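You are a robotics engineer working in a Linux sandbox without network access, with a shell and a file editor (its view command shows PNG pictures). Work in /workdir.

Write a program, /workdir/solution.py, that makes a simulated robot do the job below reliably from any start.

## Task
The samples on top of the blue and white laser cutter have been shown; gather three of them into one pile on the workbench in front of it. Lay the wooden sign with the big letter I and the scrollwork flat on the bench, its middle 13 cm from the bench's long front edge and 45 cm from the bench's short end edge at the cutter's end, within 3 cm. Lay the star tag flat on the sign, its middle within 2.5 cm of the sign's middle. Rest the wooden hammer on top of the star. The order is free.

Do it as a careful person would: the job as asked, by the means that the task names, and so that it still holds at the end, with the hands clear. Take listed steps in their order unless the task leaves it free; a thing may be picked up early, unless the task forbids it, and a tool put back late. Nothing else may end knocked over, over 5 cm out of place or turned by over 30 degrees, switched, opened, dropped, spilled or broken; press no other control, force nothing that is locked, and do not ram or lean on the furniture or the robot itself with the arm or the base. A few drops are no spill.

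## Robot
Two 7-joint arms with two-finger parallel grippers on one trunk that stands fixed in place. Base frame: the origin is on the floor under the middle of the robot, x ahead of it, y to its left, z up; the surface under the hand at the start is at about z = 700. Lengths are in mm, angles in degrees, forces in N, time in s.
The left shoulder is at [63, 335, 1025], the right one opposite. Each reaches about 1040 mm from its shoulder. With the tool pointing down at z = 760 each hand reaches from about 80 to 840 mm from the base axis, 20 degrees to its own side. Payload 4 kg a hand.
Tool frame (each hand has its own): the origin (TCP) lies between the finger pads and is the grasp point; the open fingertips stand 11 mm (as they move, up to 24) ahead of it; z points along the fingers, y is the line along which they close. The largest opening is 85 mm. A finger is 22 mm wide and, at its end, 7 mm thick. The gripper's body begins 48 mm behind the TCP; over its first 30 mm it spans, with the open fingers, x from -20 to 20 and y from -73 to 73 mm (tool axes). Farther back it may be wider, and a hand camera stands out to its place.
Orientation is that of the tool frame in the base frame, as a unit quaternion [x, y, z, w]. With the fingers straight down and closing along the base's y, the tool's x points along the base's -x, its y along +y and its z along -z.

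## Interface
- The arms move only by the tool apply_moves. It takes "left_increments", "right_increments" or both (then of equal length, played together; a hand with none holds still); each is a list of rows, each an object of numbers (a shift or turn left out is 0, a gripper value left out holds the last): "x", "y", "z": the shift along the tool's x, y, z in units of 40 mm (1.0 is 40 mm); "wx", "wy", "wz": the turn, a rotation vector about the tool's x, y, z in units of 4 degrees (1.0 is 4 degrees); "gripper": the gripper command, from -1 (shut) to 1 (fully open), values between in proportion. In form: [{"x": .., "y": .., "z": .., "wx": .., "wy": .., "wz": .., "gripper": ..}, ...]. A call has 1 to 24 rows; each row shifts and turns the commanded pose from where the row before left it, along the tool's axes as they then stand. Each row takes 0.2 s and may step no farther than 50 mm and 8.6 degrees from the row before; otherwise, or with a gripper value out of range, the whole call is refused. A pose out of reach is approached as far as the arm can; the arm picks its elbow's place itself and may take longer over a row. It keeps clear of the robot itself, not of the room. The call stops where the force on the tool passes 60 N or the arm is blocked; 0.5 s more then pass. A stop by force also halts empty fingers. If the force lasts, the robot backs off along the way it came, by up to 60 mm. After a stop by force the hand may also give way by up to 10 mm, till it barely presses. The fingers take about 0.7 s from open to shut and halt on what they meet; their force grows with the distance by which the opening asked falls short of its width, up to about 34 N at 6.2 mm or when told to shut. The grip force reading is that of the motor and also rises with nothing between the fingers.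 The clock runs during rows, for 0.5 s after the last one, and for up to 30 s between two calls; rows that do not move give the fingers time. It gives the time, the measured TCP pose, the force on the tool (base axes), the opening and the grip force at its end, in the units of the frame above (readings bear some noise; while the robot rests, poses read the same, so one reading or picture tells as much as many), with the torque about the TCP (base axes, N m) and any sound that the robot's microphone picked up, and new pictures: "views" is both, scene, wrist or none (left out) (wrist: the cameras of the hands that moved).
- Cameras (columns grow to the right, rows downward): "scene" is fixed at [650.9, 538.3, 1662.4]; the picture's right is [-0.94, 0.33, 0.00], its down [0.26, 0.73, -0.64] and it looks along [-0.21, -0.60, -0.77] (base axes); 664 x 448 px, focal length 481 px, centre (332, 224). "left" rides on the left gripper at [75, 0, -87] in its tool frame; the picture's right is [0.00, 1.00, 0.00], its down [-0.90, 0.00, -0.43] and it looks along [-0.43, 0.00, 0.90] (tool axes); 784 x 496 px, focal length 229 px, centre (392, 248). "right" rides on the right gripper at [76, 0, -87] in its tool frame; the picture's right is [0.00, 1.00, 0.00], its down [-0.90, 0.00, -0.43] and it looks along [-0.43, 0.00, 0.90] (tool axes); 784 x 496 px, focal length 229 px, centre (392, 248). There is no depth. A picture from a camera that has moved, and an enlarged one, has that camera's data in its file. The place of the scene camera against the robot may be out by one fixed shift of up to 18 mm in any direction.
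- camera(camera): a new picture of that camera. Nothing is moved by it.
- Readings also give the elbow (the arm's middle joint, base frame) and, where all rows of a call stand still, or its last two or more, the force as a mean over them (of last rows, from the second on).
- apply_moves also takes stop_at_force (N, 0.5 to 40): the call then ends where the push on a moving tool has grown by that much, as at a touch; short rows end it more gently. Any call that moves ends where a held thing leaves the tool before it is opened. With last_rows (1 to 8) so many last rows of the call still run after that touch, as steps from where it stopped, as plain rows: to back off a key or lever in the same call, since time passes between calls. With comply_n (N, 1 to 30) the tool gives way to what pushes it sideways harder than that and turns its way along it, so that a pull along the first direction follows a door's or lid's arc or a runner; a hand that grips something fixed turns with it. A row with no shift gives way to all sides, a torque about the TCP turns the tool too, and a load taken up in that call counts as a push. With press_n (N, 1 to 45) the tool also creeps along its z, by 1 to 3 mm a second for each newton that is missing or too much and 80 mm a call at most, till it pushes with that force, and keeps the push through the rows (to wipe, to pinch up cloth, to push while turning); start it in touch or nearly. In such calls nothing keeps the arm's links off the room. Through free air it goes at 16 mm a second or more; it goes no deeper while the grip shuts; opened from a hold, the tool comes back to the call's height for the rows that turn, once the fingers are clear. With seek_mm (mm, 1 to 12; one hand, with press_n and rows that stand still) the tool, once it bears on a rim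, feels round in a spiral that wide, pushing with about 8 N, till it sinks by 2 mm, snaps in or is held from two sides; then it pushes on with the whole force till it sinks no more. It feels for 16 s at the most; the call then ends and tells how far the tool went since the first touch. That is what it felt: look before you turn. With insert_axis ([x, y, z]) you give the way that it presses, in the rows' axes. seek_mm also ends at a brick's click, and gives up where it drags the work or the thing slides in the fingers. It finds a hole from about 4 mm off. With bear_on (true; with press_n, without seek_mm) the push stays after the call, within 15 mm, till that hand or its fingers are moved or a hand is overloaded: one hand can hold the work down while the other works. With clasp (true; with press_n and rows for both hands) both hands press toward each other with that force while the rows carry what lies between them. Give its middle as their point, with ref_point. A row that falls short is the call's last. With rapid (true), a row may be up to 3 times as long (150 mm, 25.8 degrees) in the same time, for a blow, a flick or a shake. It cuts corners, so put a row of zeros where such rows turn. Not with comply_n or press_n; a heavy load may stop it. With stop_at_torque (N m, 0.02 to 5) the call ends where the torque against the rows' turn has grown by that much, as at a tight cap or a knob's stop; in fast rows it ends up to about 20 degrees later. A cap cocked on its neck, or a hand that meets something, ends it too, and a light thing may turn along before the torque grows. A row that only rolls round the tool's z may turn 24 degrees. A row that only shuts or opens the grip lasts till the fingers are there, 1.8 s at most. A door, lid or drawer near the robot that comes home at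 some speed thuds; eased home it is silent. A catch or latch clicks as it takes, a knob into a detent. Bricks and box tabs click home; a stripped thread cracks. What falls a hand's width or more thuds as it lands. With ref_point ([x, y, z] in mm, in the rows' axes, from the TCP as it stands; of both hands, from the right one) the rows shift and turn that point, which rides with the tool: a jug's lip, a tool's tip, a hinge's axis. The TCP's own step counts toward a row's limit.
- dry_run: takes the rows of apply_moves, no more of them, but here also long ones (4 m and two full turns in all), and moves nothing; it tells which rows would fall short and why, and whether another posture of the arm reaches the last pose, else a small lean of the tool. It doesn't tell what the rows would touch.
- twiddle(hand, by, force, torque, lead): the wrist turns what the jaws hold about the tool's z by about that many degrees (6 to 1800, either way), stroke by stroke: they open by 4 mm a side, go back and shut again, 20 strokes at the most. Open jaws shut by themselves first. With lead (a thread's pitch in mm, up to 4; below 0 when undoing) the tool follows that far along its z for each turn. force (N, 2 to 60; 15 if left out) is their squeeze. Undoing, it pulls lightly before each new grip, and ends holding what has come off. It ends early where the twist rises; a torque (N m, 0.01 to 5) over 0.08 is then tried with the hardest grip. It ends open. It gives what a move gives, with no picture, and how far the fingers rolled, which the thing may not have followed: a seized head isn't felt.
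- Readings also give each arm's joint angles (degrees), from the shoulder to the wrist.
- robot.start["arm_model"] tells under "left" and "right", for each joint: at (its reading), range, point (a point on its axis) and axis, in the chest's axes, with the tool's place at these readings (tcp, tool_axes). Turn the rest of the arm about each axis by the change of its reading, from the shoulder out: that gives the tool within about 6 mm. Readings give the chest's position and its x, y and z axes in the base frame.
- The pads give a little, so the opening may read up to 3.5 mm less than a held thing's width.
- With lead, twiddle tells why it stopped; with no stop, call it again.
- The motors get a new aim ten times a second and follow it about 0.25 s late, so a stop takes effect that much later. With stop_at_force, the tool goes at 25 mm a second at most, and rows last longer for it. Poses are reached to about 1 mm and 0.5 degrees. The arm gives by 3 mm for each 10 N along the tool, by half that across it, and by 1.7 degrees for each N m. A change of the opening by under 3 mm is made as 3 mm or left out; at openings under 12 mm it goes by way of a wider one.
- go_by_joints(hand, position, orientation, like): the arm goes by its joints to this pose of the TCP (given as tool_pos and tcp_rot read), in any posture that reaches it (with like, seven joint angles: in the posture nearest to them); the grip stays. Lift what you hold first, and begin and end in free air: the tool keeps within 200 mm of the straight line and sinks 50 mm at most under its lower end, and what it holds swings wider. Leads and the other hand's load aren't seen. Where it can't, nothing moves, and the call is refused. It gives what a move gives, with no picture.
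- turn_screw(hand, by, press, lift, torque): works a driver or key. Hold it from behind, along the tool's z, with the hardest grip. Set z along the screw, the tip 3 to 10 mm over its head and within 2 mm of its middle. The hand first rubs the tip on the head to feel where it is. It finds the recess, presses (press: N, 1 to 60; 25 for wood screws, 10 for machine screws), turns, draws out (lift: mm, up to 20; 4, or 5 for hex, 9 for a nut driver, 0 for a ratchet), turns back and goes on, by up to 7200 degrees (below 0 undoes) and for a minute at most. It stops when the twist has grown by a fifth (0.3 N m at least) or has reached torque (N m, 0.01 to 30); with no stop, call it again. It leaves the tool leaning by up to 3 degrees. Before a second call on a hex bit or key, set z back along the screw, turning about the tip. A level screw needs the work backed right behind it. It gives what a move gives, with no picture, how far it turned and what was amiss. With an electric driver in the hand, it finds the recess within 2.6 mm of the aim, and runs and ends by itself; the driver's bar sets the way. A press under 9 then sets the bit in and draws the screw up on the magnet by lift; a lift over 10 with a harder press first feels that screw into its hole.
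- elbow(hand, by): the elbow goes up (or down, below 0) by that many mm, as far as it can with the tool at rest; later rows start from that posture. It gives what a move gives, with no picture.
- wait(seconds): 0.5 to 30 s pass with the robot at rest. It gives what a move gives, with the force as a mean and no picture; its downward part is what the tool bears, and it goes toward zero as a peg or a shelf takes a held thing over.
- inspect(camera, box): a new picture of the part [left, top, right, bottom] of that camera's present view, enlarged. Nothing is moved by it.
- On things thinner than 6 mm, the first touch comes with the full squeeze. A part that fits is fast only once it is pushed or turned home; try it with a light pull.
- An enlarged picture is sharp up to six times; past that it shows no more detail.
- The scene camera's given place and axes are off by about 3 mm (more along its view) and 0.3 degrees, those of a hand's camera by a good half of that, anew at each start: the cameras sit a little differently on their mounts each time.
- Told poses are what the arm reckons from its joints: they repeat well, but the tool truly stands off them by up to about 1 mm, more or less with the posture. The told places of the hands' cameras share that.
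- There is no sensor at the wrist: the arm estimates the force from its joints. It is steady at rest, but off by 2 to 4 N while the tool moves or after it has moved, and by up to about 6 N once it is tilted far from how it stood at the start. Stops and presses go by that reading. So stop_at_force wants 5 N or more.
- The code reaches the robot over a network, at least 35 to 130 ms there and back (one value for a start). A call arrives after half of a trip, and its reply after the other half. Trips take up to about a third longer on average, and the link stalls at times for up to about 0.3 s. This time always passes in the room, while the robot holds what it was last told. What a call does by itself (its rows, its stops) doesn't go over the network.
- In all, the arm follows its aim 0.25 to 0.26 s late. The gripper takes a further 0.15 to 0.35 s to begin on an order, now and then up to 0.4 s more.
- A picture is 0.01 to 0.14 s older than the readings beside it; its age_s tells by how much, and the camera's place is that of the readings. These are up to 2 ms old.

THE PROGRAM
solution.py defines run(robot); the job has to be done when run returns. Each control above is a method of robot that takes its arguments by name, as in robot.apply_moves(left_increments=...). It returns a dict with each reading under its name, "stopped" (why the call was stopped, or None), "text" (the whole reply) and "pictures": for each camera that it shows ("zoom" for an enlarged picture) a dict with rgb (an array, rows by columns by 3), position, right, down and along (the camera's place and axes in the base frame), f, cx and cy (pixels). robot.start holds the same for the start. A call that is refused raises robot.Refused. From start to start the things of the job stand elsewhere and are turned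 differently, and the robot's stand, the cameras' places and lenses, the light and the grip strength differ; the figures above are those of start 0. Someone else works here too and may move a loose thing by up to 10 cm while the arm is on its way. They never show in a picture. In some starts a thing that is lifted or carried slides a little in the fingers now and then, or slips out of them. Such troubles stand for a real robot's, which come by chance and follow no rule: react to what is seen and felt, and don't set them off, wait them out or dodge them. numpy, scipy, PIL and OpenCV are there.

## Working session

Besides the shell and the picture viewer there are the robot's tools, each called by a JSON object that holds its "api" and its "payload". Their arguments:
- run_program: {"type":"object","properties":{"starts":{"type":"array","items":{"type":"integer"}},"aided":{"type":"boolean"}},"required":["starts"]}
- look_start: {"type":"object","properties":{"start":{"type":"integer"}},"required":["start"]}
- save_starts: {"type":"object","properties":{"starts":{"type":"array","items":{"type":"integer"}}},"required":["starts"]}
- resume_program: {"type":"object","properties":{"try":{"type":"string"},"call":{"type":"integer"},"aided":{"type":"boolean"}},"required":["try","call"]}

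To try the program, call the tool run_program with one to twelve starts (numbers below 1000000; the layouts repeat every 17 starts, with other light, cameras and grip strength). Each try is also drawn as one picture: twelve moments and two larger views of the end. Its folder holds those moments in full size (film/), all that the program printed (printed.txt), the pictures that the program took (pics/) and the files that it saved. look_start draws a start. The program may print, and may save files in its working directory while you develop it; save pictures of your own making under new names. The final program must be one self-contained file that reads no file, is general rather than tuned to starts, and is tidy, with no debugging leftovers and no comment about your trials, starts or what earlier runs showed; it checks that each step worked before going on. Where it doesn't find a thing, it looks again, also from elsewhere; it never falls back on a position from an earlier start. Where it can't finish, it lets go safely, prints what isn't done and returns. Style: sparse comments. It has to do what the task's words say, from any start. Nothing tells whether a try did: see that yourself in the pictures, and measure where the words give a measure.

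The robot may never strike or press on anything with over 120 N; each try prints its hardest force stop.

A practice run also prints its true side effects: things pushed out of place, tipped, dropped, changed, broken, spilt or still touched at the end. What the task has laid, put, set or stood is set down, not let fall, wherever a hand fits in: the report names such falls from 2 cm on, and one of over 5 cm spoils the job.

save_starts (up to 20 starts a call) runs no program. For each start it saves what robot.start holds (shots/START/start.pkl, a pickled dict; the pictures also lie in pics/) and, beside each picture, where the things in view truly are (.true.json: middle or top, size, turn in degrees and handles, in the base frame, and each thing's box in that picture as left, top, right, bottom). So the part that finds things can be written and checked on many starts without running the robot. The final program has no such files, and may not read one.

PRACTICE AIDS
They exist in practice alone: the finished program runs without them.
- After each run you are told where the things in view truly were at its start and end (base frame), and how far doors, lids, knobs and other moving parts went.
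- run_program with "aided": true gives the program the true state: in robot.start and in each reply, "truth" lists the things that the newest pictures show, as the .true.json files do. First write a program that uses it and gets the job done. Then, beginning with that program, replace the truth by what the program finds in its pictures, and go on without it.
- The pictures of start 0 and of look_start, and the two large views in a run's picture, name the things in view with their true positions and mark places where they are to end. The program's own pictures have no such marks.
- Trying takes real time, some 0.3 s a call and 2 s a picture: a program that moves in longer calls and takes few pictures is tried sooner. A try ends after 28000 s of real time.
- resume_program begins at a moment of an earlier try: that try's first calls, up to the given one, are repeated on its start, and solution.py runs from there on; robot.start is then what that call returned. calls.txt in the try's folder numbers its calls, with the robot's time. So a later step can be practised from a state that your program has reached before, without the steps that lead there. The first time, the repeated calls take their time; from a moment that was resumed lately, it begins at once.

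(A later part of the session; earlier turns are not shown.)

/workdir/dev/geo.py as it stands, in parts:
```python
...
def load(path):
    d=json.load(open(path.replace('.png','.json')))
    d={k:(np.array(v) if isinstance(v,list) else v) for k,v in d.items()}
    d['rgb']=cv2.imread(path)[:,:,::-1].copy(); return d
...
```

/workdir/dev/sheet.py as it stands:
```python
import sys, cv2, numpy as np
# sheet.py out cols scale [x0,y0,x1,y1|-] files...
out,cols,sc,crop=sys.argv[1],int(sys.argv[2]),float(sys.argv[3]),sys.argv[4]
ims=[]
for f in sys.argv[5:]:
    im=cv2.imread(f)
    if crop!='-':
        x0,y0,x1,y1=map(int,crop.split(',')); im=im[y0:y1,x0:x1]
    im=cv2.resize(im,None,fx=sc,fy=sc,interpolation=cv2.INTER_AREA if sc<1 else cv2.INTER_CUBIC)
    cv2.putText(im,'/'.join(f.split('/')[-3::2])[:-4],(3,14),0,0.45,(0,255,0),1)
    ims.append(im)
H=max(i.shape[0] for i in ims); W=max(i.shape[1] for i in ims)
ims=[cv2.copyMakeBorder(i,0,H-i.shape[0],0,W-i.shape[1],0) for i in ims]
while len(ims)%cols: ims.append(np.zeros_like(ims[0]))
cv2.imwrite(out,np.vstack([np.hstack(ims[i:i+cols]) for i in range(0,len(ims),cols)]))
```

```bash
cd /workdir && cat runs/010_start19/trace.txt | cut -c1-150 | tail -70; cat dev/exp2.py; cat runs/011*/printed.txt | cut -c1-200
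```

```text
84 146.1 l p[621.1, 191.4, 1015.4] q[169 -48 123  57  38  92 -44] w50.4 g0.1 F[1.4, 0.3, -1.6] 
85 147.1 l p[662.9, 199.3, 1009.2] q[173 -53 124  46  41  96 -38] w50.4 g0.0 F[2.4, -0.2, 0.4] 
86 148.8 l p[664.5, 199.7, 981.8] q[172 -54 126  50  41  91 -40] w50.4 g0.1 F[0.7, -0.4, 0.8] 
87 149.6 l p[664.3, 199.2, 981.8] q[172 -54 126  49  41  92 -39] w50.4 g0.1 F[-0.1, -1.0, 0.5] 
88 152.2 l p[663.8, 199.1, 970.4] q[172 -54 126  51  41  90 -40] w50.4 g0.1 F[-0.8, -0.4, 0.3] stopped in row 10 (left hand): the force on the tool ch
89 153.0 l p[663.1, 199.6, 975.5] q[172 -54 126  50  41  91 -40] w50.4 g0.0 F[-0.3, -0.6, -1.0] 
90 154.4 l p[663.3, 199.9, 975.6] q[172 -54 126  50  41  91 -40] w23.2 g29.5 F[0.0, -0.3, -0.8] 
91 155.2 l p[664.9, 199.8, 976.1] q[172 -54 126  50  41  91 -40] w23.2 g29.6 F[0.2, -0.4, -1.1] 
92 156.8 l p[665.9, 199.8, 1022.1] q[174 -53 125  41  41  98 -37] w23.2 g30.0 F[1.4, -0.2, -1.1] 
93 161.4 l p[357.7, 41.9, 886.1] q[175 -57  94 108  59  77 -99] w23.2 g30.0 F[0.5, 0.9, -0.9] 
94 162.2 l p[355.4, 42.4, 883.1] q[ 175  -56   94  109   60   76 -100] w23.2 g29.1 F[1.6, 1.3, -1.0] 
95 163.2 l p[355.5, 42.6, 877.6] q[ 176  -57   94  110   61   76 -101] w23.2 g30.0 F[1.9, 0.9, -1.0] 
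96 164.6 l p[355.7, 43.3, 869.8] q[ 175  -60   93  111   63   77 -104] w23.2 g29.5 F[1.5, 0.5, -0.3] 
97 166.1 l p[355.1, 43.4, 862.0] q[ 176  -65   89  112   67   81 -107] w23.2 g29.4 F[0.6, 1.1, 0.5] 
98 167.8 l p[353.5, 44.4, 847.6] q[ 175  -61   95  113   65   74 -105] w23.2 g29.9 F[2.2, 1.8, -0.1] 
99 168.8 l p[353.5, 44.3, 847.5] q[ 175  -61   95  113   65   74 -105] w23.2 g30.1 F[2.2, 1.4, -0.3] 
100 170.2 l p[353.2, 45.2, 839.5] q[ 175  -61   96  114   66   72 -106] w23.2 g30.7 F[2.0, 0.9, -0.6] 
101 172.2 l p[351.7, 46.1, 823.9] q[ 175  -69   92  115   72   78 -110] w23.2 g29.7 F[0.9, 0.3, -1.0] 
102 173.2 l p[352.0, 45.7, 821.4] q[ 176  -70   91  115   73   79 -111] w23.2 g30.4 F[1.5, -0.1, -1.0] 
103 174.0 l p[352.2, 45.7, 822.2] q[ 176  -70   91  115   73   79 -111] w23.2 g29.9 F[1.9, 0.4, -1.0] 
104 175.2 l p[352.0, 45.5, 821.9] q[ 175  -70   91  116   73   79 -112] w50.1 g0.1 F[1.6, 0.2, -0.4] 
105 176.4 l p[351.9, 45.6, 852.3] q[ 175  -66   88  114   69   80 -110] w50.1 g0.0 F[2.8, 0.8, -0.3] 
106 177.6 l p[352.0, 45.6, 852.3] q[ 175  -66   88  114   69   80 -110] w85.1 g0.1 F[2.9, 0.8, -0.5] 
108 183.1 l p[347.7, 126.6, 1020.1] q[155 -60  62 105  48  96  27] w85.1 g0.0 F[0.8, 0.0, -0.3] 
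109 185.1 l p[347.1, 126.4, 827.6] q[157 -77  81 124  71  80  19] w85.1 g0.1 F[0.4, 0.2, -1.0] 
110 186.1 l p[347.4, 126.5, 828.0] q[157 -77  81 124  71  80  19] w85.1 g0.2 F[0.4, 0.2, -1.1] 
128 194.0 l p[307.3, 48.2, 1020.3] q[163 -10  95 114  31  59 -76] w85.1 g0.1 F[0.6, 0.2, 0.5] 
129 195.5 l p[306.7, 43.1, 991.2] q[ 175  -25   92  116   50   68 -104] w85.1 g0.1 F[0.7, 0.2, -1.3] 
130 196.3 l p[307.3, 42.9, 988.8] q[ 176  -26   91  117   51   69 -105] w85.1 g0.1 F[0.6, -0.4, -1.4] 
131 197.1 l p[308.3, 42.3, 987.2] q[ 176  -26   91  117   51   68 -106] w85.1 g0.2 F[0.9, -0.5, -1.2] 
132 198.5 l p[308.2, 42.3, 987.2] q[ 176  -26   91  117   51   68 -106] w50.1 g0.1 F[0.9, -0.6, -1.0] 
133 199.3 l p[309.2, 42.2, 985.4] q[ 175  -26   91  117   52   68 -106] w50.1 g0.0 F[1.1, -0.9, -1.4] 
134 200.1 l p[309.7, 42.0, 983.5] q[ 175  -27   91  118   52   68 -107] w50.1 g0.0 F[1.0, -0.9, -1.0] 
135 200.9 l p[311.2, 42.3, 981.4] q[ 176  -27   92  118   53   67 -108] w50.1 g0.1 F[0.5, -0.6, -1.5] 
136 202.1 l p[312.5, 41.0, 979.3] q[ 175  -27   91  118   54   67 -108] w50.1 g0.1 F[1.2, -1.5, -0.5] 
137 203.8 l p[314.7, 42.1, 974.5] q[ 175  -28   91  119   55   67 -110] w50.1 g0.1 F[1.2, -1.1, -0.7] 
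138 209.7 l p[330.1, 37.1, 955.9] q[ 175  -27   97  122   59   58 -112] w50.1 g0.1 F[-0.9, 0.3, -0.9] 
139 210.5 l p[330.2, 37.0, 955.9] q[ 175  -27   97  122   59   58 -112] w50.1 g0.0 F[-0.1, 0.0, -0.9] 
140 212.1 l p[332.1, 37.6, 950.5] q[ 176  -29   96  123   62   59 -115] w50.1 g0.0 F[-0.8, 0.0, -1.5] 
141 213.5 l p[333.4, 37.3, 944.9] q[ 176  -36   90  124   67   66 -120] w50.1 g0.1 F[2.2, -0.3, -1.2] 
142 214.3 l p[333.5, 37.2, 950.7] q[ 175  -36   89  123   66   67 -119] w50.1 g0.0 F[1.9, 0.0, -1.3] 
143 215.9 l p[333.5, 37.2, 950.6] q[ 175  -36   89  123   66   67 -119] w0.0 g24.3 F[1.8, -0.1, -1.0] 
144 217.3 l p[333.5, 37.2, 950.6] q[ 175  -36   89  123   66   67 -119] w49.6 g0.1 F[1.7, 0.0, -1.2] 
145 218.5 l p[333.7, 37.1, 980.6] q[ 171  -34   85  120   61   69 -114] w49.6 g0.1 F[1.9, -1.0, -1.3] 
146 219.9 l p[333.3, 37.6, 980.3] q[ 171  -34   85  120   61   69 -114] w85.1 g0.0 F[1.6, -1.3, -1.5] 
148 225.4 l p[351.0, 141.7, 857.2] q[154 -75  75 125  69  84   4] w85.1 g0.1 F[0.1, -0.4, -0.6] 
149 226.5 l p[351.8, 142.5, 857.5] q[154 -75  75 125  69  84   4] w85.1 g0.1 F[-0.1, -0.2, -0.7] 
160 231.8 l p[406.7, 75.8, 798.0] q[163 -77  90 116  80  74  -8] w85.1 g0.0 F[0.2, -1.3, -0.9] 
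161 233.6 l p[407.7, 76.4, 767.3] q[163 -79  94 117  84  72 -10] w85.1 g0.1 F[1.0, -1.6, -1.5] 
162 234.6 l p[407.7, 76.4, 767.4] q[163 -79  94 117  83  72  -9] w85.1 g0.0 F[1.4, -1.7, -1.1] 
163 236.1 l p[407.7, 76.4, 767.4] q[163 -79  94 117  83  72  -9] w50.4 g0.0 F[1.0, -1.8, -1.2] 
164 236.9 l p[405.6, 76.7, 760.8] q[163 -80  94 117  84  72 -10] w50.4 g0.0 F[1.0, -1.7, -0.9] 
165 238.7 l p[405.7, 77.1, 732.7] q[164 -82  98 118  89  70 -11] w50.4 g0.0 F[1.3, -0.3, 0.4] 
166 239.5 l p[405.7, 77.3, 732.8] q[163 -82  97 118  89  70 -11] w50.4 g0.1 F[1.4, -0.9, 0.4] 
167 241.4 l p[406.0, 77.1, 725.0] q[163 -83  98 118  90  70 -11] w50.4 g0.2 F[1.8, 0.0, 0.6] stopped in row 7 (left hand): the force on the tool chang
168 242.3 l p[405.5, 77.4, 730.2] q[163 -83  98 118  89  70 -11] w50.4 g0.0 F[1.3, -0.2, -1.0] 
169 244.0 l p[405.7, 77.3, 730.3] q[163 -83  98 118  89  70 -11] w26.3 g29.5 F[1.3, -0.2, -1.0] 
170 245.0 l p[412.0, 77.5, 730.9] q[163 -83  98 117  89  70  -9] w26.3 g30.1 F[0.2, -0.2, -0.8] 
171 246.6 l p[410.9, 76.9, 772.7] q[163 -78  93 116  82  72  -8] w25.5 g29.8 F[0.3, 0.3, -1.8] 
172 248.2 l p[378.5, 75.7, 756.3] q[164 -79  96 122  86  70 -16] w25.5 g30.3 F[1.2, 1.0, -1.7] 
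173 249.0 l p[379.8, 76.3, 753.9] q[164 -79  96 121  86  70 -16] w25.5 g29.7 F[0.4, 0.9, -1.7] 
174 251.6 l p[377.9, 76.6, 730.7] q[164 -82  98 122  90  69 -16] w25.5 g29.8 F[1.2, 0.5, -0.4] stopped in row 10 (left hand): the force on the tool ch
175 252.4 l p[377.8, 76.7, 731.8] q[164 -82  98 122  90  69 -17] w25.5 g29.3 F[1.5, -0.1, -1.7] 
176 253.8 l p[377.8, 76.7, 731.9] q[164 -82  98 122  90  69 -16] w50.4 g0.0 F[1.5, -0.1, -1.2] 
177 255.0 l p[378.0, 76.4, 761.4] q[164 -79  95 122  86  70 -15] w50.4 g0.0 F[-1.0, -0.4, -1.3] 
178 256.4 l p[377.9, 76.4, 761.4] q[164 -79  95 122  85  70 -15] w85.1 g0.2 F[-0.8, -0.3, -1.1] 
180 260.9 l p[347.7, 126.7, 828.2] q[157 -78  80 124  71  82  18] w85.1 g0.0 F[0.4, -0.3, 0.3] 
181 261.9 l p[347.3, 127.9, 828.2] q[157 -78  80 124  72  82  18] w85.1 g0.0 F[0.9, 0.1, 0.3] 
182 267.8 l p[331.2, 461.4, 1096.5] q[ 90 -44  59 100  38 103 -24] w85.1 g0.0 F[1.0, -0.2, -0.6] 
183 268.8 l p[330.4, 480.0, 1099.8] q[ 88 -44  60  98  38 103 -26] w85.1 g0.1 F[1.6, -0.3, -0.2] 

def experiment(robot):
    job=Job(robot); views=job.measure_room()
    h=job.hands[0]
    def sh(t): print(t,'t',h.reply['t'],h.pose.tcp.round(),'q',h.reading('joint angles').round().astype(int),'elbow',h.reading('elbow').round(),h.reply['stopped'])
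    def el(b):
        h.reply=robot.elbow(hand='left',by=b); sh('elbow %d'%b)
    rest=Pose(np.array([516,546,1070.]),0)
    def reset():
        try:
            h.reply=robot.go_by_joints(hand='left',position=list(map(float,rest.tcp)),orientation=list(map(float,Rotation.from_matrix(rest.axes).as_quat())),like=[-25,25,0,70,0,85,25]); sh('joints')
        except robot.Refused as e: print('refused',e)
    sh('survey'); el(200); print(h.reply['text'][:300])
    P=lambda x,y,z,yaw,lean: Pose(np.array([x,y,z],float),yaw,lean)
    h.move(P(700,100,1030,0,25)); sh('over sign'); el(200)
    h.move(P(430,165,1030,24,25)); sh('gate')
    h.move(P(355,170,760,24,25)); sh('low')
    h.move(P(355,170,860,24,25),P(300,80,850,75,10)); sh('look')
    h.move(P(392,150,900,0,10),P(392,150,1020,0,10)); sh('gate')
    h.move(P(640,300,1020,100,0)); sh('hammer'); el(200)
    h.move(P(390,150,1020,60,0)); sh('gate')
    h.move(P(310,150,780,60,0)); sh('low')
    h.move(P(310,150,1020,-60,10)); sh('up')
    h.move(rest); sh('rest'); reset()
    h.move(P(310,150,1020,60,20)); sh('in')
    h.move(P(310,150,830,60,20)); sh('down')
    h.move(P(310,150,1040,-60,10)); sh('up')
    h.move(P(640,200,1020,0,0)); sh('hammer'); el(200)
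    h.move(rest); sh('rest'); reset()
def run(robot):
    global _p
    _p=lambda *a:None
    try: experiment(_Proxy(robot))
    except Exception: print('CRASH', _tb.format_exc()[-600:])
survey t 16.5 [ 552.   92. 1143.] q [ -1  22 -41  70  16  72  -7] elbow [ 213.  341. 1417.] None
elbow 200 t 18.1 [ 552.   92. 1143.] q [  6  20 -28  70   9  72  -2] elbow [ 199.  321. 1422.] None
t: 18.1
left_tool_pos: [552.3, 91.5, 1143.0]
left_tcp_rot: [0.951, -0.256, 0.168, 0.05]
left_wrist_force: [0.2, -0.1, 2.0]
left_moment: [0.09, 0.07, 0.22]
left_gripper_width: 85.1
left_grasp_force: 0.1
left_joint angles: [6.2, 19.7, -27.8, 70.5, 9.4, 71.6, -2.3]
left_elbow: [198.8, 321.1, 1421.9]
le
over sign t 20.1 [ 700.  100. 1030.] q [ 18  37 -12  63  22  60 -34] elbow [ 302.  256. 1361.] None
elbow 200 t 21.0 [ 700.  100. 1031.] q [ 18  37 -12  63  22  59 -34] elbow [ 301.  256. 1362.] None
gate t 23.3 [ 430.  166. 1030.] q [ 35   6  -7 109  28  57 -79] elbow [ 101.  308. 1443.] None
low t 25.8 [354. 170. 760.] q [  84   47   48  140   70  -10 -144] elbow [  99.   20. 1306.] None
look t 29.1 [299.  79. 850.] q [  57   26    4  116    9   44 -135] elbow [ 166.  179. 1403.] None
gate t 33.0 [ 393.  151. 1019.] q [ 19   6 -15 106   8  60 -37] elbow [ 104.  321. 1443.] None
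hammer t 36.8 [ 640.  301. 1020.] q [  7  39  10  55  -6  86 -99] elbow [ 327.  302. 1349.] None
elbow 200 t 37.6 [ 640.  300. 1019.] q [  7  39  10  55  -6  86 -99] elbow [ 326.  302. 1350.] None
gate t 40.0 [ 389.  150. 1020.] q [ 25  11  -5  99   1  70 -90] elbow [ 135.  302. 1438.] None
low t 42.1 [309. 149. 780.] q [ 33  30  -3 132   4  18 -99] elbow [ 241.  219. 1388.] None
up t 46.5 [ 312.  150. 1020.] q [ 10  -4 -19 116  -8  59  35] elbow [  32.  341. 1445.] None
rest t 49.6 [ 515.  546. 1071.] q [-21  27   7  67  -3  87  28] elbow [ 237.  404. 1399.] None
joints t 50.6 [ 516.  546. 1070.] q [-24  27   3  67  -1  86  26] elbow [ 232.  412. 1400.] None
in t 54.2 [ 310.  150. 1022.] q [  39    7  -16  108   20   75 -122] elbow [ 102.  303. 1443.] None
down t 56.0 [310. 150. 830.] q [  46   28  -11  125   35   43 -145] elbow [ 200.  195. 1398.] None
up t 60.5 [ 309.  150. 1040.] q [ 19  -5 -11 114  -7  63  33] elbow [  23.  348. 1444.] None
hammer t 63.4 [ 640.  200. 1018.] q [ 14  42   4  50  -3  88 -11] elbow [ 334.  268. 1338.] None
elbow 200 t 64.2 [ 640.  200. 1019.] q [ 14  42   4  50  -3  88 -11] elbow [ 333.  268. 1339.] None
rest t 67.0 [ 516.  545. 1071.] q [-21  27   7  67  -3  86  28] elbow [ 235.  405. 1400.] None
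joints t 68.0 [ 516.  546. 1070.] q [-23  27   5  67  -2  86  27] elbow [ 234.  409. 1400.] None
```

```bash
cd /workdir && for d in runs/010_*; do echo $d; grep -e measure_room -e ' pick ' -e put_down -e ' plan ' $d/events.txt | cut -c1-170; done
```

```text
runs/010_start17
  8  16.9 measure_room top 947.0 goal [362.3 100.3 697. ] front 353 bare 233 mounts [array([0.1, 1.4, 1.4]), array([-0.4, -0.2,  1.6])]
  9  16.9 plan sign left turn 0 lean 25 roll 0 pickyaw 0 placeyaw 24 target [362.3 100.3 700. ] away [-0.1  1. ]
 19  38.6 pick True p [766.1  49.5 976. ] w 28.1 g 34.1 F [-0.7  1.7  1.6] off [0.5 0.7 1.8]
 26  51.4 put_down True p [404.6 120.9 727. ] w 28.1 g 34.4 F [-1.2  0.2  0.2] off [-0.1  0.8  4.7]
 34  65.9 plan star right turn 72 lean 30 roll 0 pickyaw 67 placeyaw 72 target [362.2  97.2 703. ] away [-0.9 -0.5]
 44  79.8 pick True p [ 638.4 -236.5  966.3] w 81.8 g 34.3 F [0.4 0.2 7.4] off [ 0.3 -0.5  3.9]
 53  95.9 put_down True p [357.5  81.5 720.1] w 81.8 g 33.8 F [ 0.8 -0.8 -0.1] off [0.5 0.4 5. ]
 61 111.0 plan hammer left turn 0 lean 10 roll 0 pickyaw 29 placeyaw 36 target [350.6  89.1 719. ] away [-0. -0.]
 71 126.7 pick True p [714.6 236.3 977.7] w 23.3 g 34.5 F [-2.   0.6 -0.1] off [ 0.2 -0.3  6.4]
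 79 142.0 put_down True p [369.3 104.3 737. ] w 23.3 g 35.0 F [-1.3  0.5 -1.4] off [1.9 3.  4.2]
runs/010_start18
  8  16.6 measure_room top 951.0 goal [411.2  94.5 701. ] front 355 bare 234 mounts [array([1.1, 0.7, 0.6]), array([-2.3,  0. ,  0.2])]
  9  16.6 plan sign left turn 0 lean 35 roll 0 pickyaw -0 placeyaw 36 target [411.2  94.5 704. ] away [-0.2  1. ]
 19  36.4 pick True p [811.7  48.5 975.9] w 27.9 g 28.3 F [ 1.9 -0.4  6. ] off [-0.1 -0.1  0.3]
 26  49.1 put_down True p [445.9 120.8 726.9] w 26.9 g 20.2 F [-0.6  0.7  1. ] off [0.2 0.3 0.9]
 34  63.4 plan star right turn 288 lean 30 roll 0 pickyaw -6 placeyaw 60 target [409.4  88.9 707. ] away [-0.8 -0.6]
 44  79.4 pick True p [ 680.4 -217.8  967.1] w 80.9 g 21.2 F [-1.4 -0.6  5.5] off [0.6 0.4 1.6]
 51  92.2 put_down True p [401.4  73.7 721.1] w 79.9 g 17.8 F [ 0.  -0.9  0.8] off [ 0.4 -0.6  2. ]
 59 105.6 plan hammer left turn 0 lean 20 roll 0 pickyaw -16 placeyaw 24 target [394.3  80.  723. ] away [0.9 0.4]
 67 116.0 plan hammer left turn 0 lean 20 roll 0 pickyaw -36 placeyaw -120 target [415.4  99.2 723. ] away [-0. -0.]
 77 133.3 pick True p [765.6 208.3 978. ] w 23.1 g 36.0 F [ 1.4 -0.4  0.8] off [ 0.6 -0.6  2.9]
 84 146.0 put_down True p [407.2  84.6 734.9] w 23.1 g 35.9 F [ 2.7 -0.5  1.3] off [ 0.1 -0.1 -2.8]
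runs/010_start19
  8  16.1 measure_room top 950.0 goal [310.7  46.8 700. ] front 342 bare 232 mounts [array([-0.9, -0.6,  1.5]), array([ 1.3, -1.4,  1.3])]
  9  16.1 plan sign left turn 0 lean 25 roll 0 pickyaw -0 placeyaw 12 target [310.7  46.8 703. ] away [-0.2  1. ]
 19  36.8 pick True p [7.168e+02 7.000e-01 9.767e+02] w 28.0 g 29.6 F [1.7 1.6 4. ] off [-0.3  1.   0.4]
 28  45.4 plan sign left turn 0 lean 25 roll 0 pickyaw 1 placeyaw 12 target [310.7  46.8 703. ] away [-0.2  1. ]
 38  61.4 pick True p [716.6   6.6 976.8] w 28.0 g 28.8 F [0.  1.  3.2] off [-0.3 -0.6  0.3]
 45  74.2 put_down True p [356.2  57.2 727.5] w 28.0 g 28.9 F [ 0.9 -0.2  0.1] off [-0.1 -0.1  2.2]
 55  94.6 plan star right turn 288 lean 30 roll 0 pickyaw -6 placeyaw 108 target [311.   45.8 706. ] away [-0.8 -0.5]
 65 110.2 pick True p [ 578.2 -270.6  966.8] w 81.2 g 28.8 F [-0.7 -1.4  6.8] off [0.6 0.3 2.5]
 72 124.7 put_down True p [315.9  30.1 720.8] w 80.1 g 17.3 F [0.2 0.6 1.5] off [-0.3  0.4  2.7]
 80 138.6 plan hammer left turn 0 lean 0 roll 0 pickyaw 10 placeyaw 0 target [298.1  40.8 722. ] away [0.3 0. ]
 90 154.4 pick True p [663.3 199.9 975.6] w 23.2 g 29.5 F [ 0.  -0.3 -0.8] off [-0.6  0.4  4. ]
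103 174.0 put_down True p [352.2  45.7 822.2] w 23.2 g 29.9 F [ 1.9  0.4 -1. ] off [29.1  4.8 87.9]
127 186.1 plan hammer left turn 0 lean 20 roll 0 pickyaw -0 placeyaw -144 target [324.9  50.8 722. ] away [1. 0.]
143 215.9 pick False p [333.5  37.2 950.6] w 0.0 g 24.3 F [ 1.8 -0.1 -1. ] off [ -7.4  -4.7 220.6]
159 226.5 plan hammer left turn 270 lean 10 roll 0 pickyaw -90 placeyaw -90 target [297.7  42.  722. ] away [ 1. -0.]
169 244.0 pick True p [405.7  77.3 730.3] w 26.3 g 29.5 F [ 1.3 -0.2 -1. ] off [0.2 0.2 7.3]
175 252.4 put_down True p [377.8  76.7 731.8] w 25.5 g 29.3 F [ 1.5 -0.1 -1.7] off [-0.9  0.5 -4. ]
runs/010_start22
  9  17.6 measure_room top 949.0 goal [362.9  99.4 699. ] front 349 bare 235 mounts [array([ 0.6,  0.9, -0.4]), array([ 2.2, -0.4, -1.9])]
 10  17.6 plan sign left turn 0 lean 25 roll 0 pickyaw 0 placeyaw 24 target [362.9  99.4 702. ] away [-0.5  0.1]
 20  37.8 pick True p [767.4  49.6 976.5] w 27.5 g 26.6 F [-0.3  1.4  4.3] off [ 0.6 -0.6  0.2]
 27  50.5 put_down True p [405.7 118.5 727.3] w 27.5 g 25.9 F [0.1 0.7 0.7] off [ 0.3 -0.7  3. ]
 35  65.6 plan star right turn 0 lean 30 roll 0 pickyaw 67 placeyaw 72 target [361.9  98.1 705. ] away [-0.8 -0.6]
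 45  78.8 pick True p [ 640.  -238.5  966.7] w 82.1 g 26.6 F [ 0.7 -2.4  5.8] off [ 0.8 -0.1  3. ]
 52  91.6 put_down True p [357.6  82.1 720.4] w 82.1 g 26.0 F [ 1.9 -1.4  0.3] off [0.9 0.1 3.3]
 60 105.9 plan hammer left turn 0 lean 0 roll 12 pickyaw -104 placeyaw -108 target [368.8 112.5 721. ] away [0.2 1. ]
 70 123.0 pick True p [736.8 229.1 981.3] w 23.9 g 33.9 F [ 0.4  1.1 -0.4] off [ 0.1 -0.2  4.8]
 79 138.1 put_down True p [361.   88.4 737.1] w 23.2 g 33.8 F [-1.   1.3 -0.9] off [-0.3 -0.3  3.8]
```

View /workdir/start0/pics/000_scene.png

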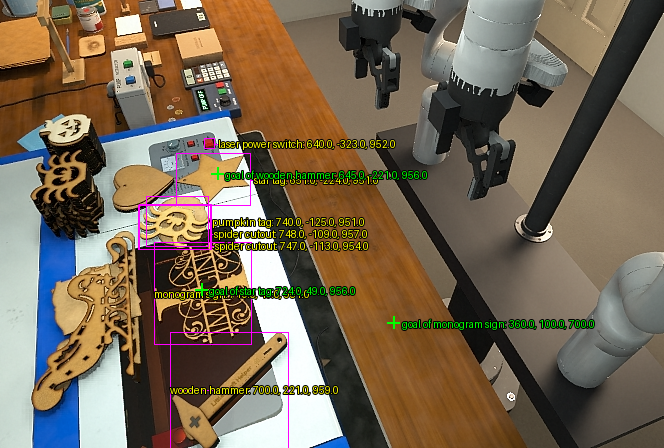

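```bash
cd /workdir && grep -h recognise runs/010_*/events.txt | cut -c1-130 | head -70; ls runs/010_start17/pics | head -30; ls shots/0/pics; python3 -c "
import json
t=json.load(open('shots/0/pics/000_scene.true.json'))
t=t['things'] if isinstance(t,dict) else t
for x in t: print({k:v for k,v in x.items() if k!='box'})
" | cut -c1-220
```

```text
 12  28.0 recognise sign [718.8  47.9 952.1] yaw 0.1 f1 q 0.70/0.77 T [719.0, 49.0, 951.0] -90.0 0 d [ 1.2 -0.8  1.7]
 32  60.7 recognise sign [362.2  97.2 702.2] yaw 25.4 f1 q 0.78/1.00 T [363.0, 99.0, 701.0] -65.0 0 d [-0.1 -3.1  2.2]
 37  72.1 recognise star [ 644.9 -220.5  950.3] yaw -5.8 f1 q 0.57/0.95 T [651.0, -224.0, 951.0] -90.0 0 d [ 1.6 -0.4  0.1]
 59 105.2 recognise star [362.7  97.9 702.9] yaw 0.0 f1 q 0.74/1.00 T [369.0, 96.0, 704.0] -84.0 0 d [ 0.5  0.7 -0.1]
 59 105.2 recognise sign [363.1  99.  703.1] yaw 25.5 f1 q 0.77/1.00 T [363.0, 99.0, 701.0] -65.0 0 d [0.9 1.7 1. ]
 64 117.1 recognise hammer [696.1 226.7 964.6] yaw 28.5 f1 q 0.66/1.00 T [700.0, 221.0, 959.0] 29.0 0 d [ 0.5 -1.3  1.4]
 87 155.5 recognise hammer [354.1  93.1 719.9] yaw 34.7 f1 q 0.65/1.00 T [358.0, 85.0, 715.0] 36.0 0 d [3.5 4.  0.9]
 87 155.5 recognise star [362.7  98.6 702.8] yaw -0.3 f1 q 0.89/1.00 T [369.0, 96.0, 704.0] -84.0 0 d [-0.1  0.7 -0.1]
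 87 155.5 recognise sign [363.1 100.9 703.1] yaw 25.2 f1 q 0.72/1.00 T [363.0, 99.0, 701.0] -65.0 0 d [ 0.   2.  -0.1]
 12  27.4 recognise sign [768.6  47.9 953.9] yaw -0.1 f1 q 0.68/0.74 T [769.0, 49.0, 951.0] -90.0 0 d [ 2.3 -1.6 -0. ]
 32  58.6 recognise sign [409.4  88.9 704.1] yaw 39.2 f1 q 0.79/1.00 T [411.0, 91.0, 701.0] -50.0 0 d [-1.8 -5.5  0.1]
 37  70.8 recognise star [ 696.6 -220.   953.4] yaw 66.2 f1 q 0.62/0.97 T [701.0, -224.0, 951.0] -90.0 0 d [ 4.7  0.1 -0.4]
 57 100.2 recognise star [407.9  86.2 706.7] yaw 132.2 f1 q 0.76/1.00 T [412.0, 89.0, 704.0] -24.0 0 d [-1.5 -2.8 -0.3]
 57 100.2 recognise sign [412.   92.2 704.6] yaw 39.5 f1 q 0.78/1.00 T [411.0, 91.0, 701.0] -50.0 0 d [2.6 3.3 0.5]
 62 113.3 recognise None hammer
 70 122.2 recognise hammer [751.6 218.8 967.3] yaw -36.4 f1 q 0.64/1.00 T [749.0, 214.0, 959.0] -35.0 0 d [0.3 0.2 0.1]
 90 155.2 recognise hammer [413.4 100.3 723.5] yaw -120.2 f1 q 0.74/0.90 T [410.0, 103.0, 715.0] -119.0 0 d [-2.   1.1  0.5]
 90 155.2 recognise star [404.9  85.1 706.3] yaw 132.3 f1 q 0.86/1.00 T [412.0, 89.0, 704.0] -24.0 0 d [-3.1 -1.1 -0.4]
 90 155.2 recognise sign [409.1  91.6 704.2] yaw 39.2 f1 q 0.71/0.94 T [411.0, 91.0, 701.0] -50.0 0 d [-2.9 -0.7 -0.4]
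 12  27.2 recognise sign [670.3  -1.  953.9] yaw -0.1 f1 q 0.69/0.76 T [669.0, -1.0, 951.0] -90.0 0 d [-0.3  0.4  0.3]
 31  51.2 recognise sign [670.1   5.3 954.1] yaw 1.4 f1 q 0.69/0.75 T [669.0, 5.0, 951.0] -88.0 0 d [0.3 0.4 0.4]
 52  87.8 recognise sign [311.   45.8 703.6] yaw 13.0 f1 q 0.80/0.99 T [310.0, 45.0, 701.0] -77.0 0 d [ 0.2 -1.   0.6]
 58 101.6 recognise star [ 594.5 -272.7  952.3] yaw 66.1 f1 q 0.59/0.95 T [601.0, -274.0, 951.0] -90.0 0 d [-0.8 -1.2 -0.6]
 78 133.4 recognise star [313.1  40.9 705.8] yaw -179.8 f1 q 0.82/1.00 T [312.0, 48.0, 704.0] 24.0 0 d [ 2.2 -4.9 -0.2]
 78 133.4 recognise sign [310.9  44.1 704.1] yaw 13.2 f1 q 0.78/1.00 T [310.0, 45.0, 701.0] -77.0 0 d [-0.  -1.7  0.5]
 83 144.5 recognise hammer [639.3 195.4 966.3] yaw 9.6 f1 q 0.69/1.00 T [640.0, 188.0, 959.0] 11.0 0 d [-1.2  0.2 -0.1]
110 186.1 recognise hammer [325.1  42.9 722.1] yaw -0.1 f1 q 0.70/1.00 T [324.0, 35.0, 715.0] 1.0 0 d [27.   2.1  0.1]
110 186.1 recognise star [312.7  42.  705.6] yaw 180.0 f1 q 0.86/1.00 T [312.0, 48.0, 704.0] 24.0 0 d [-0.4  1.1 -0.2]
110 186.1 recognise sign [310.5  45.7 703.9] yaw 13.0 f1 q 0.72/1.00 T [310.0, 45.0, 701.0] -77.0 0 d [-0.4  1.6 -0.3]
131 197.1 recognise hammer [324.2  42.1 722. ] yaw -0.5 f1 q 0.75/1.00 T [324.0, 35.0, 715.0] 1.0 0 d [-0.9 -0.9 -0.1]
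162 234.6 recognise hammer [324.5  43.  715.9] yaw -0.0 f1 q 0.63/1.00 T [324.0, 35.0, 715.0] 1.0 0 d [-1.8  0.9 -0.3]
181 261.9 recognise hammer [297.1  39.  721.7] yaw 0.6 f1 q 0.63/1.00 T [297.0, 31.0, 715.0] 2.0 0 d [-0.6 -3.  -0.3]
181 261.9 recognise star [311.6  41.8 705.5] yaw -178.8 f1 q 0.85/1.00 T [311.0, 48.0, 704.0] 25.0 0 d [-1.2 -0.2 -0.1]
181 261.9 recognise sign [310.2  45.5 703.7] yaw 13.0 f1 q 0.72/1.00 T [310.0, 45.0, 701.0] -77.0 0 d [-0.3 -0.2 -0.2]
 13  28.3 recognise sign [720.   49.2 954. ] yaw 0.3 f1 q 0.67/0.76 T [719.0, 49.0, 951.0] -90.0 0 d [-1.  -0.5  1.3]
 33  59.7 recognise sign [361.9  98.1 703.8] yaw 24.7 f1 q 0.80/1.00 T [362.0, 98.0, 701.0] -66.0 0 d [-1.  -1.3  1.8]
 38  71.3 recognise star [ 646.1 -222.9  951.7] yaw 66.1 f1 q 0.53/0.97 T [651.0, -224.0, 951.0] -90.0 0 d [-0.1 -1.4 -0.1]
 58 100.0 recognise star [364.3  98.2 704.9] yaw 72.5 f1 q 0.71/1.00 T [368.0, 97.0, 704.0] -84.0 0 d [ 2.4  0.1 -0.1]
 58 100.0 recognise sign [365.3  96.5 704.7] yaw 24.3 f1 q 0.80/1.00 T [363.0, 98.0, 701.0] -66.0 0 d [ 3.4 -1.6  1. ]
 63 113.6 recognise hammer [747.6 252.4 965.2] yaw -103.9 f1 q 0.67/1.00 T [740.0, 255.0, 959.0] -103.0 0 d [ 0.6 -3.6  0.5]
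 85 147.2 recognise hammer [369.6 111.7 721.5] yaw -107.3 f1 q 0.66/0.85 T [362.0, 115.0, 715.0] -107.0 0 d [ 0.8 -0.8  0.5]
 85 147.2 recognise star [363.5  97.7 704.6] yaw 73.1 f1 q 0.82/1.00 T [368.0, 97.0, 704.0] -84.0 0 d [-0.8 -0.5 -0.2]
 85 147.2 recognise sign [364.5  97.6 704. ] yaw 24.7 f1 q 0.75/0.92 T [363.0, 98.0, 701.0] -66.0 0 d [-0.9  1.1 -0.7]
000_left.json
000_left.png
000_right.json
000_right.png
000_scene.json
000_scene.png
007_left.json
007_left.png
010_left.json
010_left.png
015_left.json
015_left.png
041_left.json
041_left.png
048_right.json
048_right.png
074_right.json
074_right.png
081_left.json
081_left.png
109_left.json
109_left.png
000_left.json
000_left.png
000_left.true.json
000_right.json
000_right.png
000_right.true.json
000_scene.json
000_scene.png
000_scene.true.json
{'name': 'monogram sign', 'centre': [719.0, 49.0, 951.0], 'size': [201.0, 155.0, 3.0], 'yaw': -90.0, 'tilt': 0, 'foot_top_z': [950.0, 953.0]}
{'name': 'bench front', 'top': [360.0, -620.0, 700.0], 'size': [2240.0, 240.0], 'yaw': -90.0}
{'name': 'star tag', 'centre': [651.0, -224.0, 951.0], 'size': [153.0, 150.0, 3.0], 'yaw': -90.0, 'tilt': 0, 'foot_top_z': [950.0, 953.0]}
{'name': 'wooden hammer', 'centre': [700.0, 221.0, 959.0], 'size': [191.0, 99.0, 18.0], 'yaw': 29.0, 'tilt': 0, 'foot_top_z': [950.0, 968.0]}
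{'name': 'laser power switch', 'centre': [640.0, -323.0, 952.0], 'handles': [[640.0, -316.0, 955.0], [640.0, -329.0, 958.0]], 'moves': 'turns', 'axis': [-1.0, 0.0, 0.0], 'pivot': [640.0, -323.0, 951.0], 'now': 11.0, 'shu
{'name': 'beam ready key', 'centre': [677.0, -289.0, 954.0], 'handles': [[677.0, -289.0, 957.0]], 'moves': 'slides', 'axis': [0.0, 0.0, -1.0], 'now': -0.0, 'shut_open': [0.0, 3.0]}
{'name': 'pumpkin tag', 'centre': [740.0, -125.0, 951.0], 'size': [123.0, 118.0, 3.0], 'yaw': -90.0, 'tilt': 0, 'foot_top_z': [950.0, 953.0]}
{'name': 'spider cutout', 'centre': [748.0, -109.0, 957.0], 'size': [131.0, 90.0, 3.0], 'yaw': -36.0, 'tilt': 0, 'foot_top_z': [956.0, 959.0]}
{'name': 'spider cutout', 'centre': [747.0, -113.0, 954.0], 'size': [131.0, 90.0, 3.0], 'yaw': -38.0, 'tilt': 0, 'foot_top_z': [953.0, 956.0]}
```

```bash
cd /workdir && python3 dev/sheet.py view/a.png 2 1.0 - runs/010_start17/pics/041_left.png runs/010_start17/pics/048_right.png runs/010_start17/pics/010_left.png runs/010_start17/pics/007_left.png
```

```text
(no output)
```

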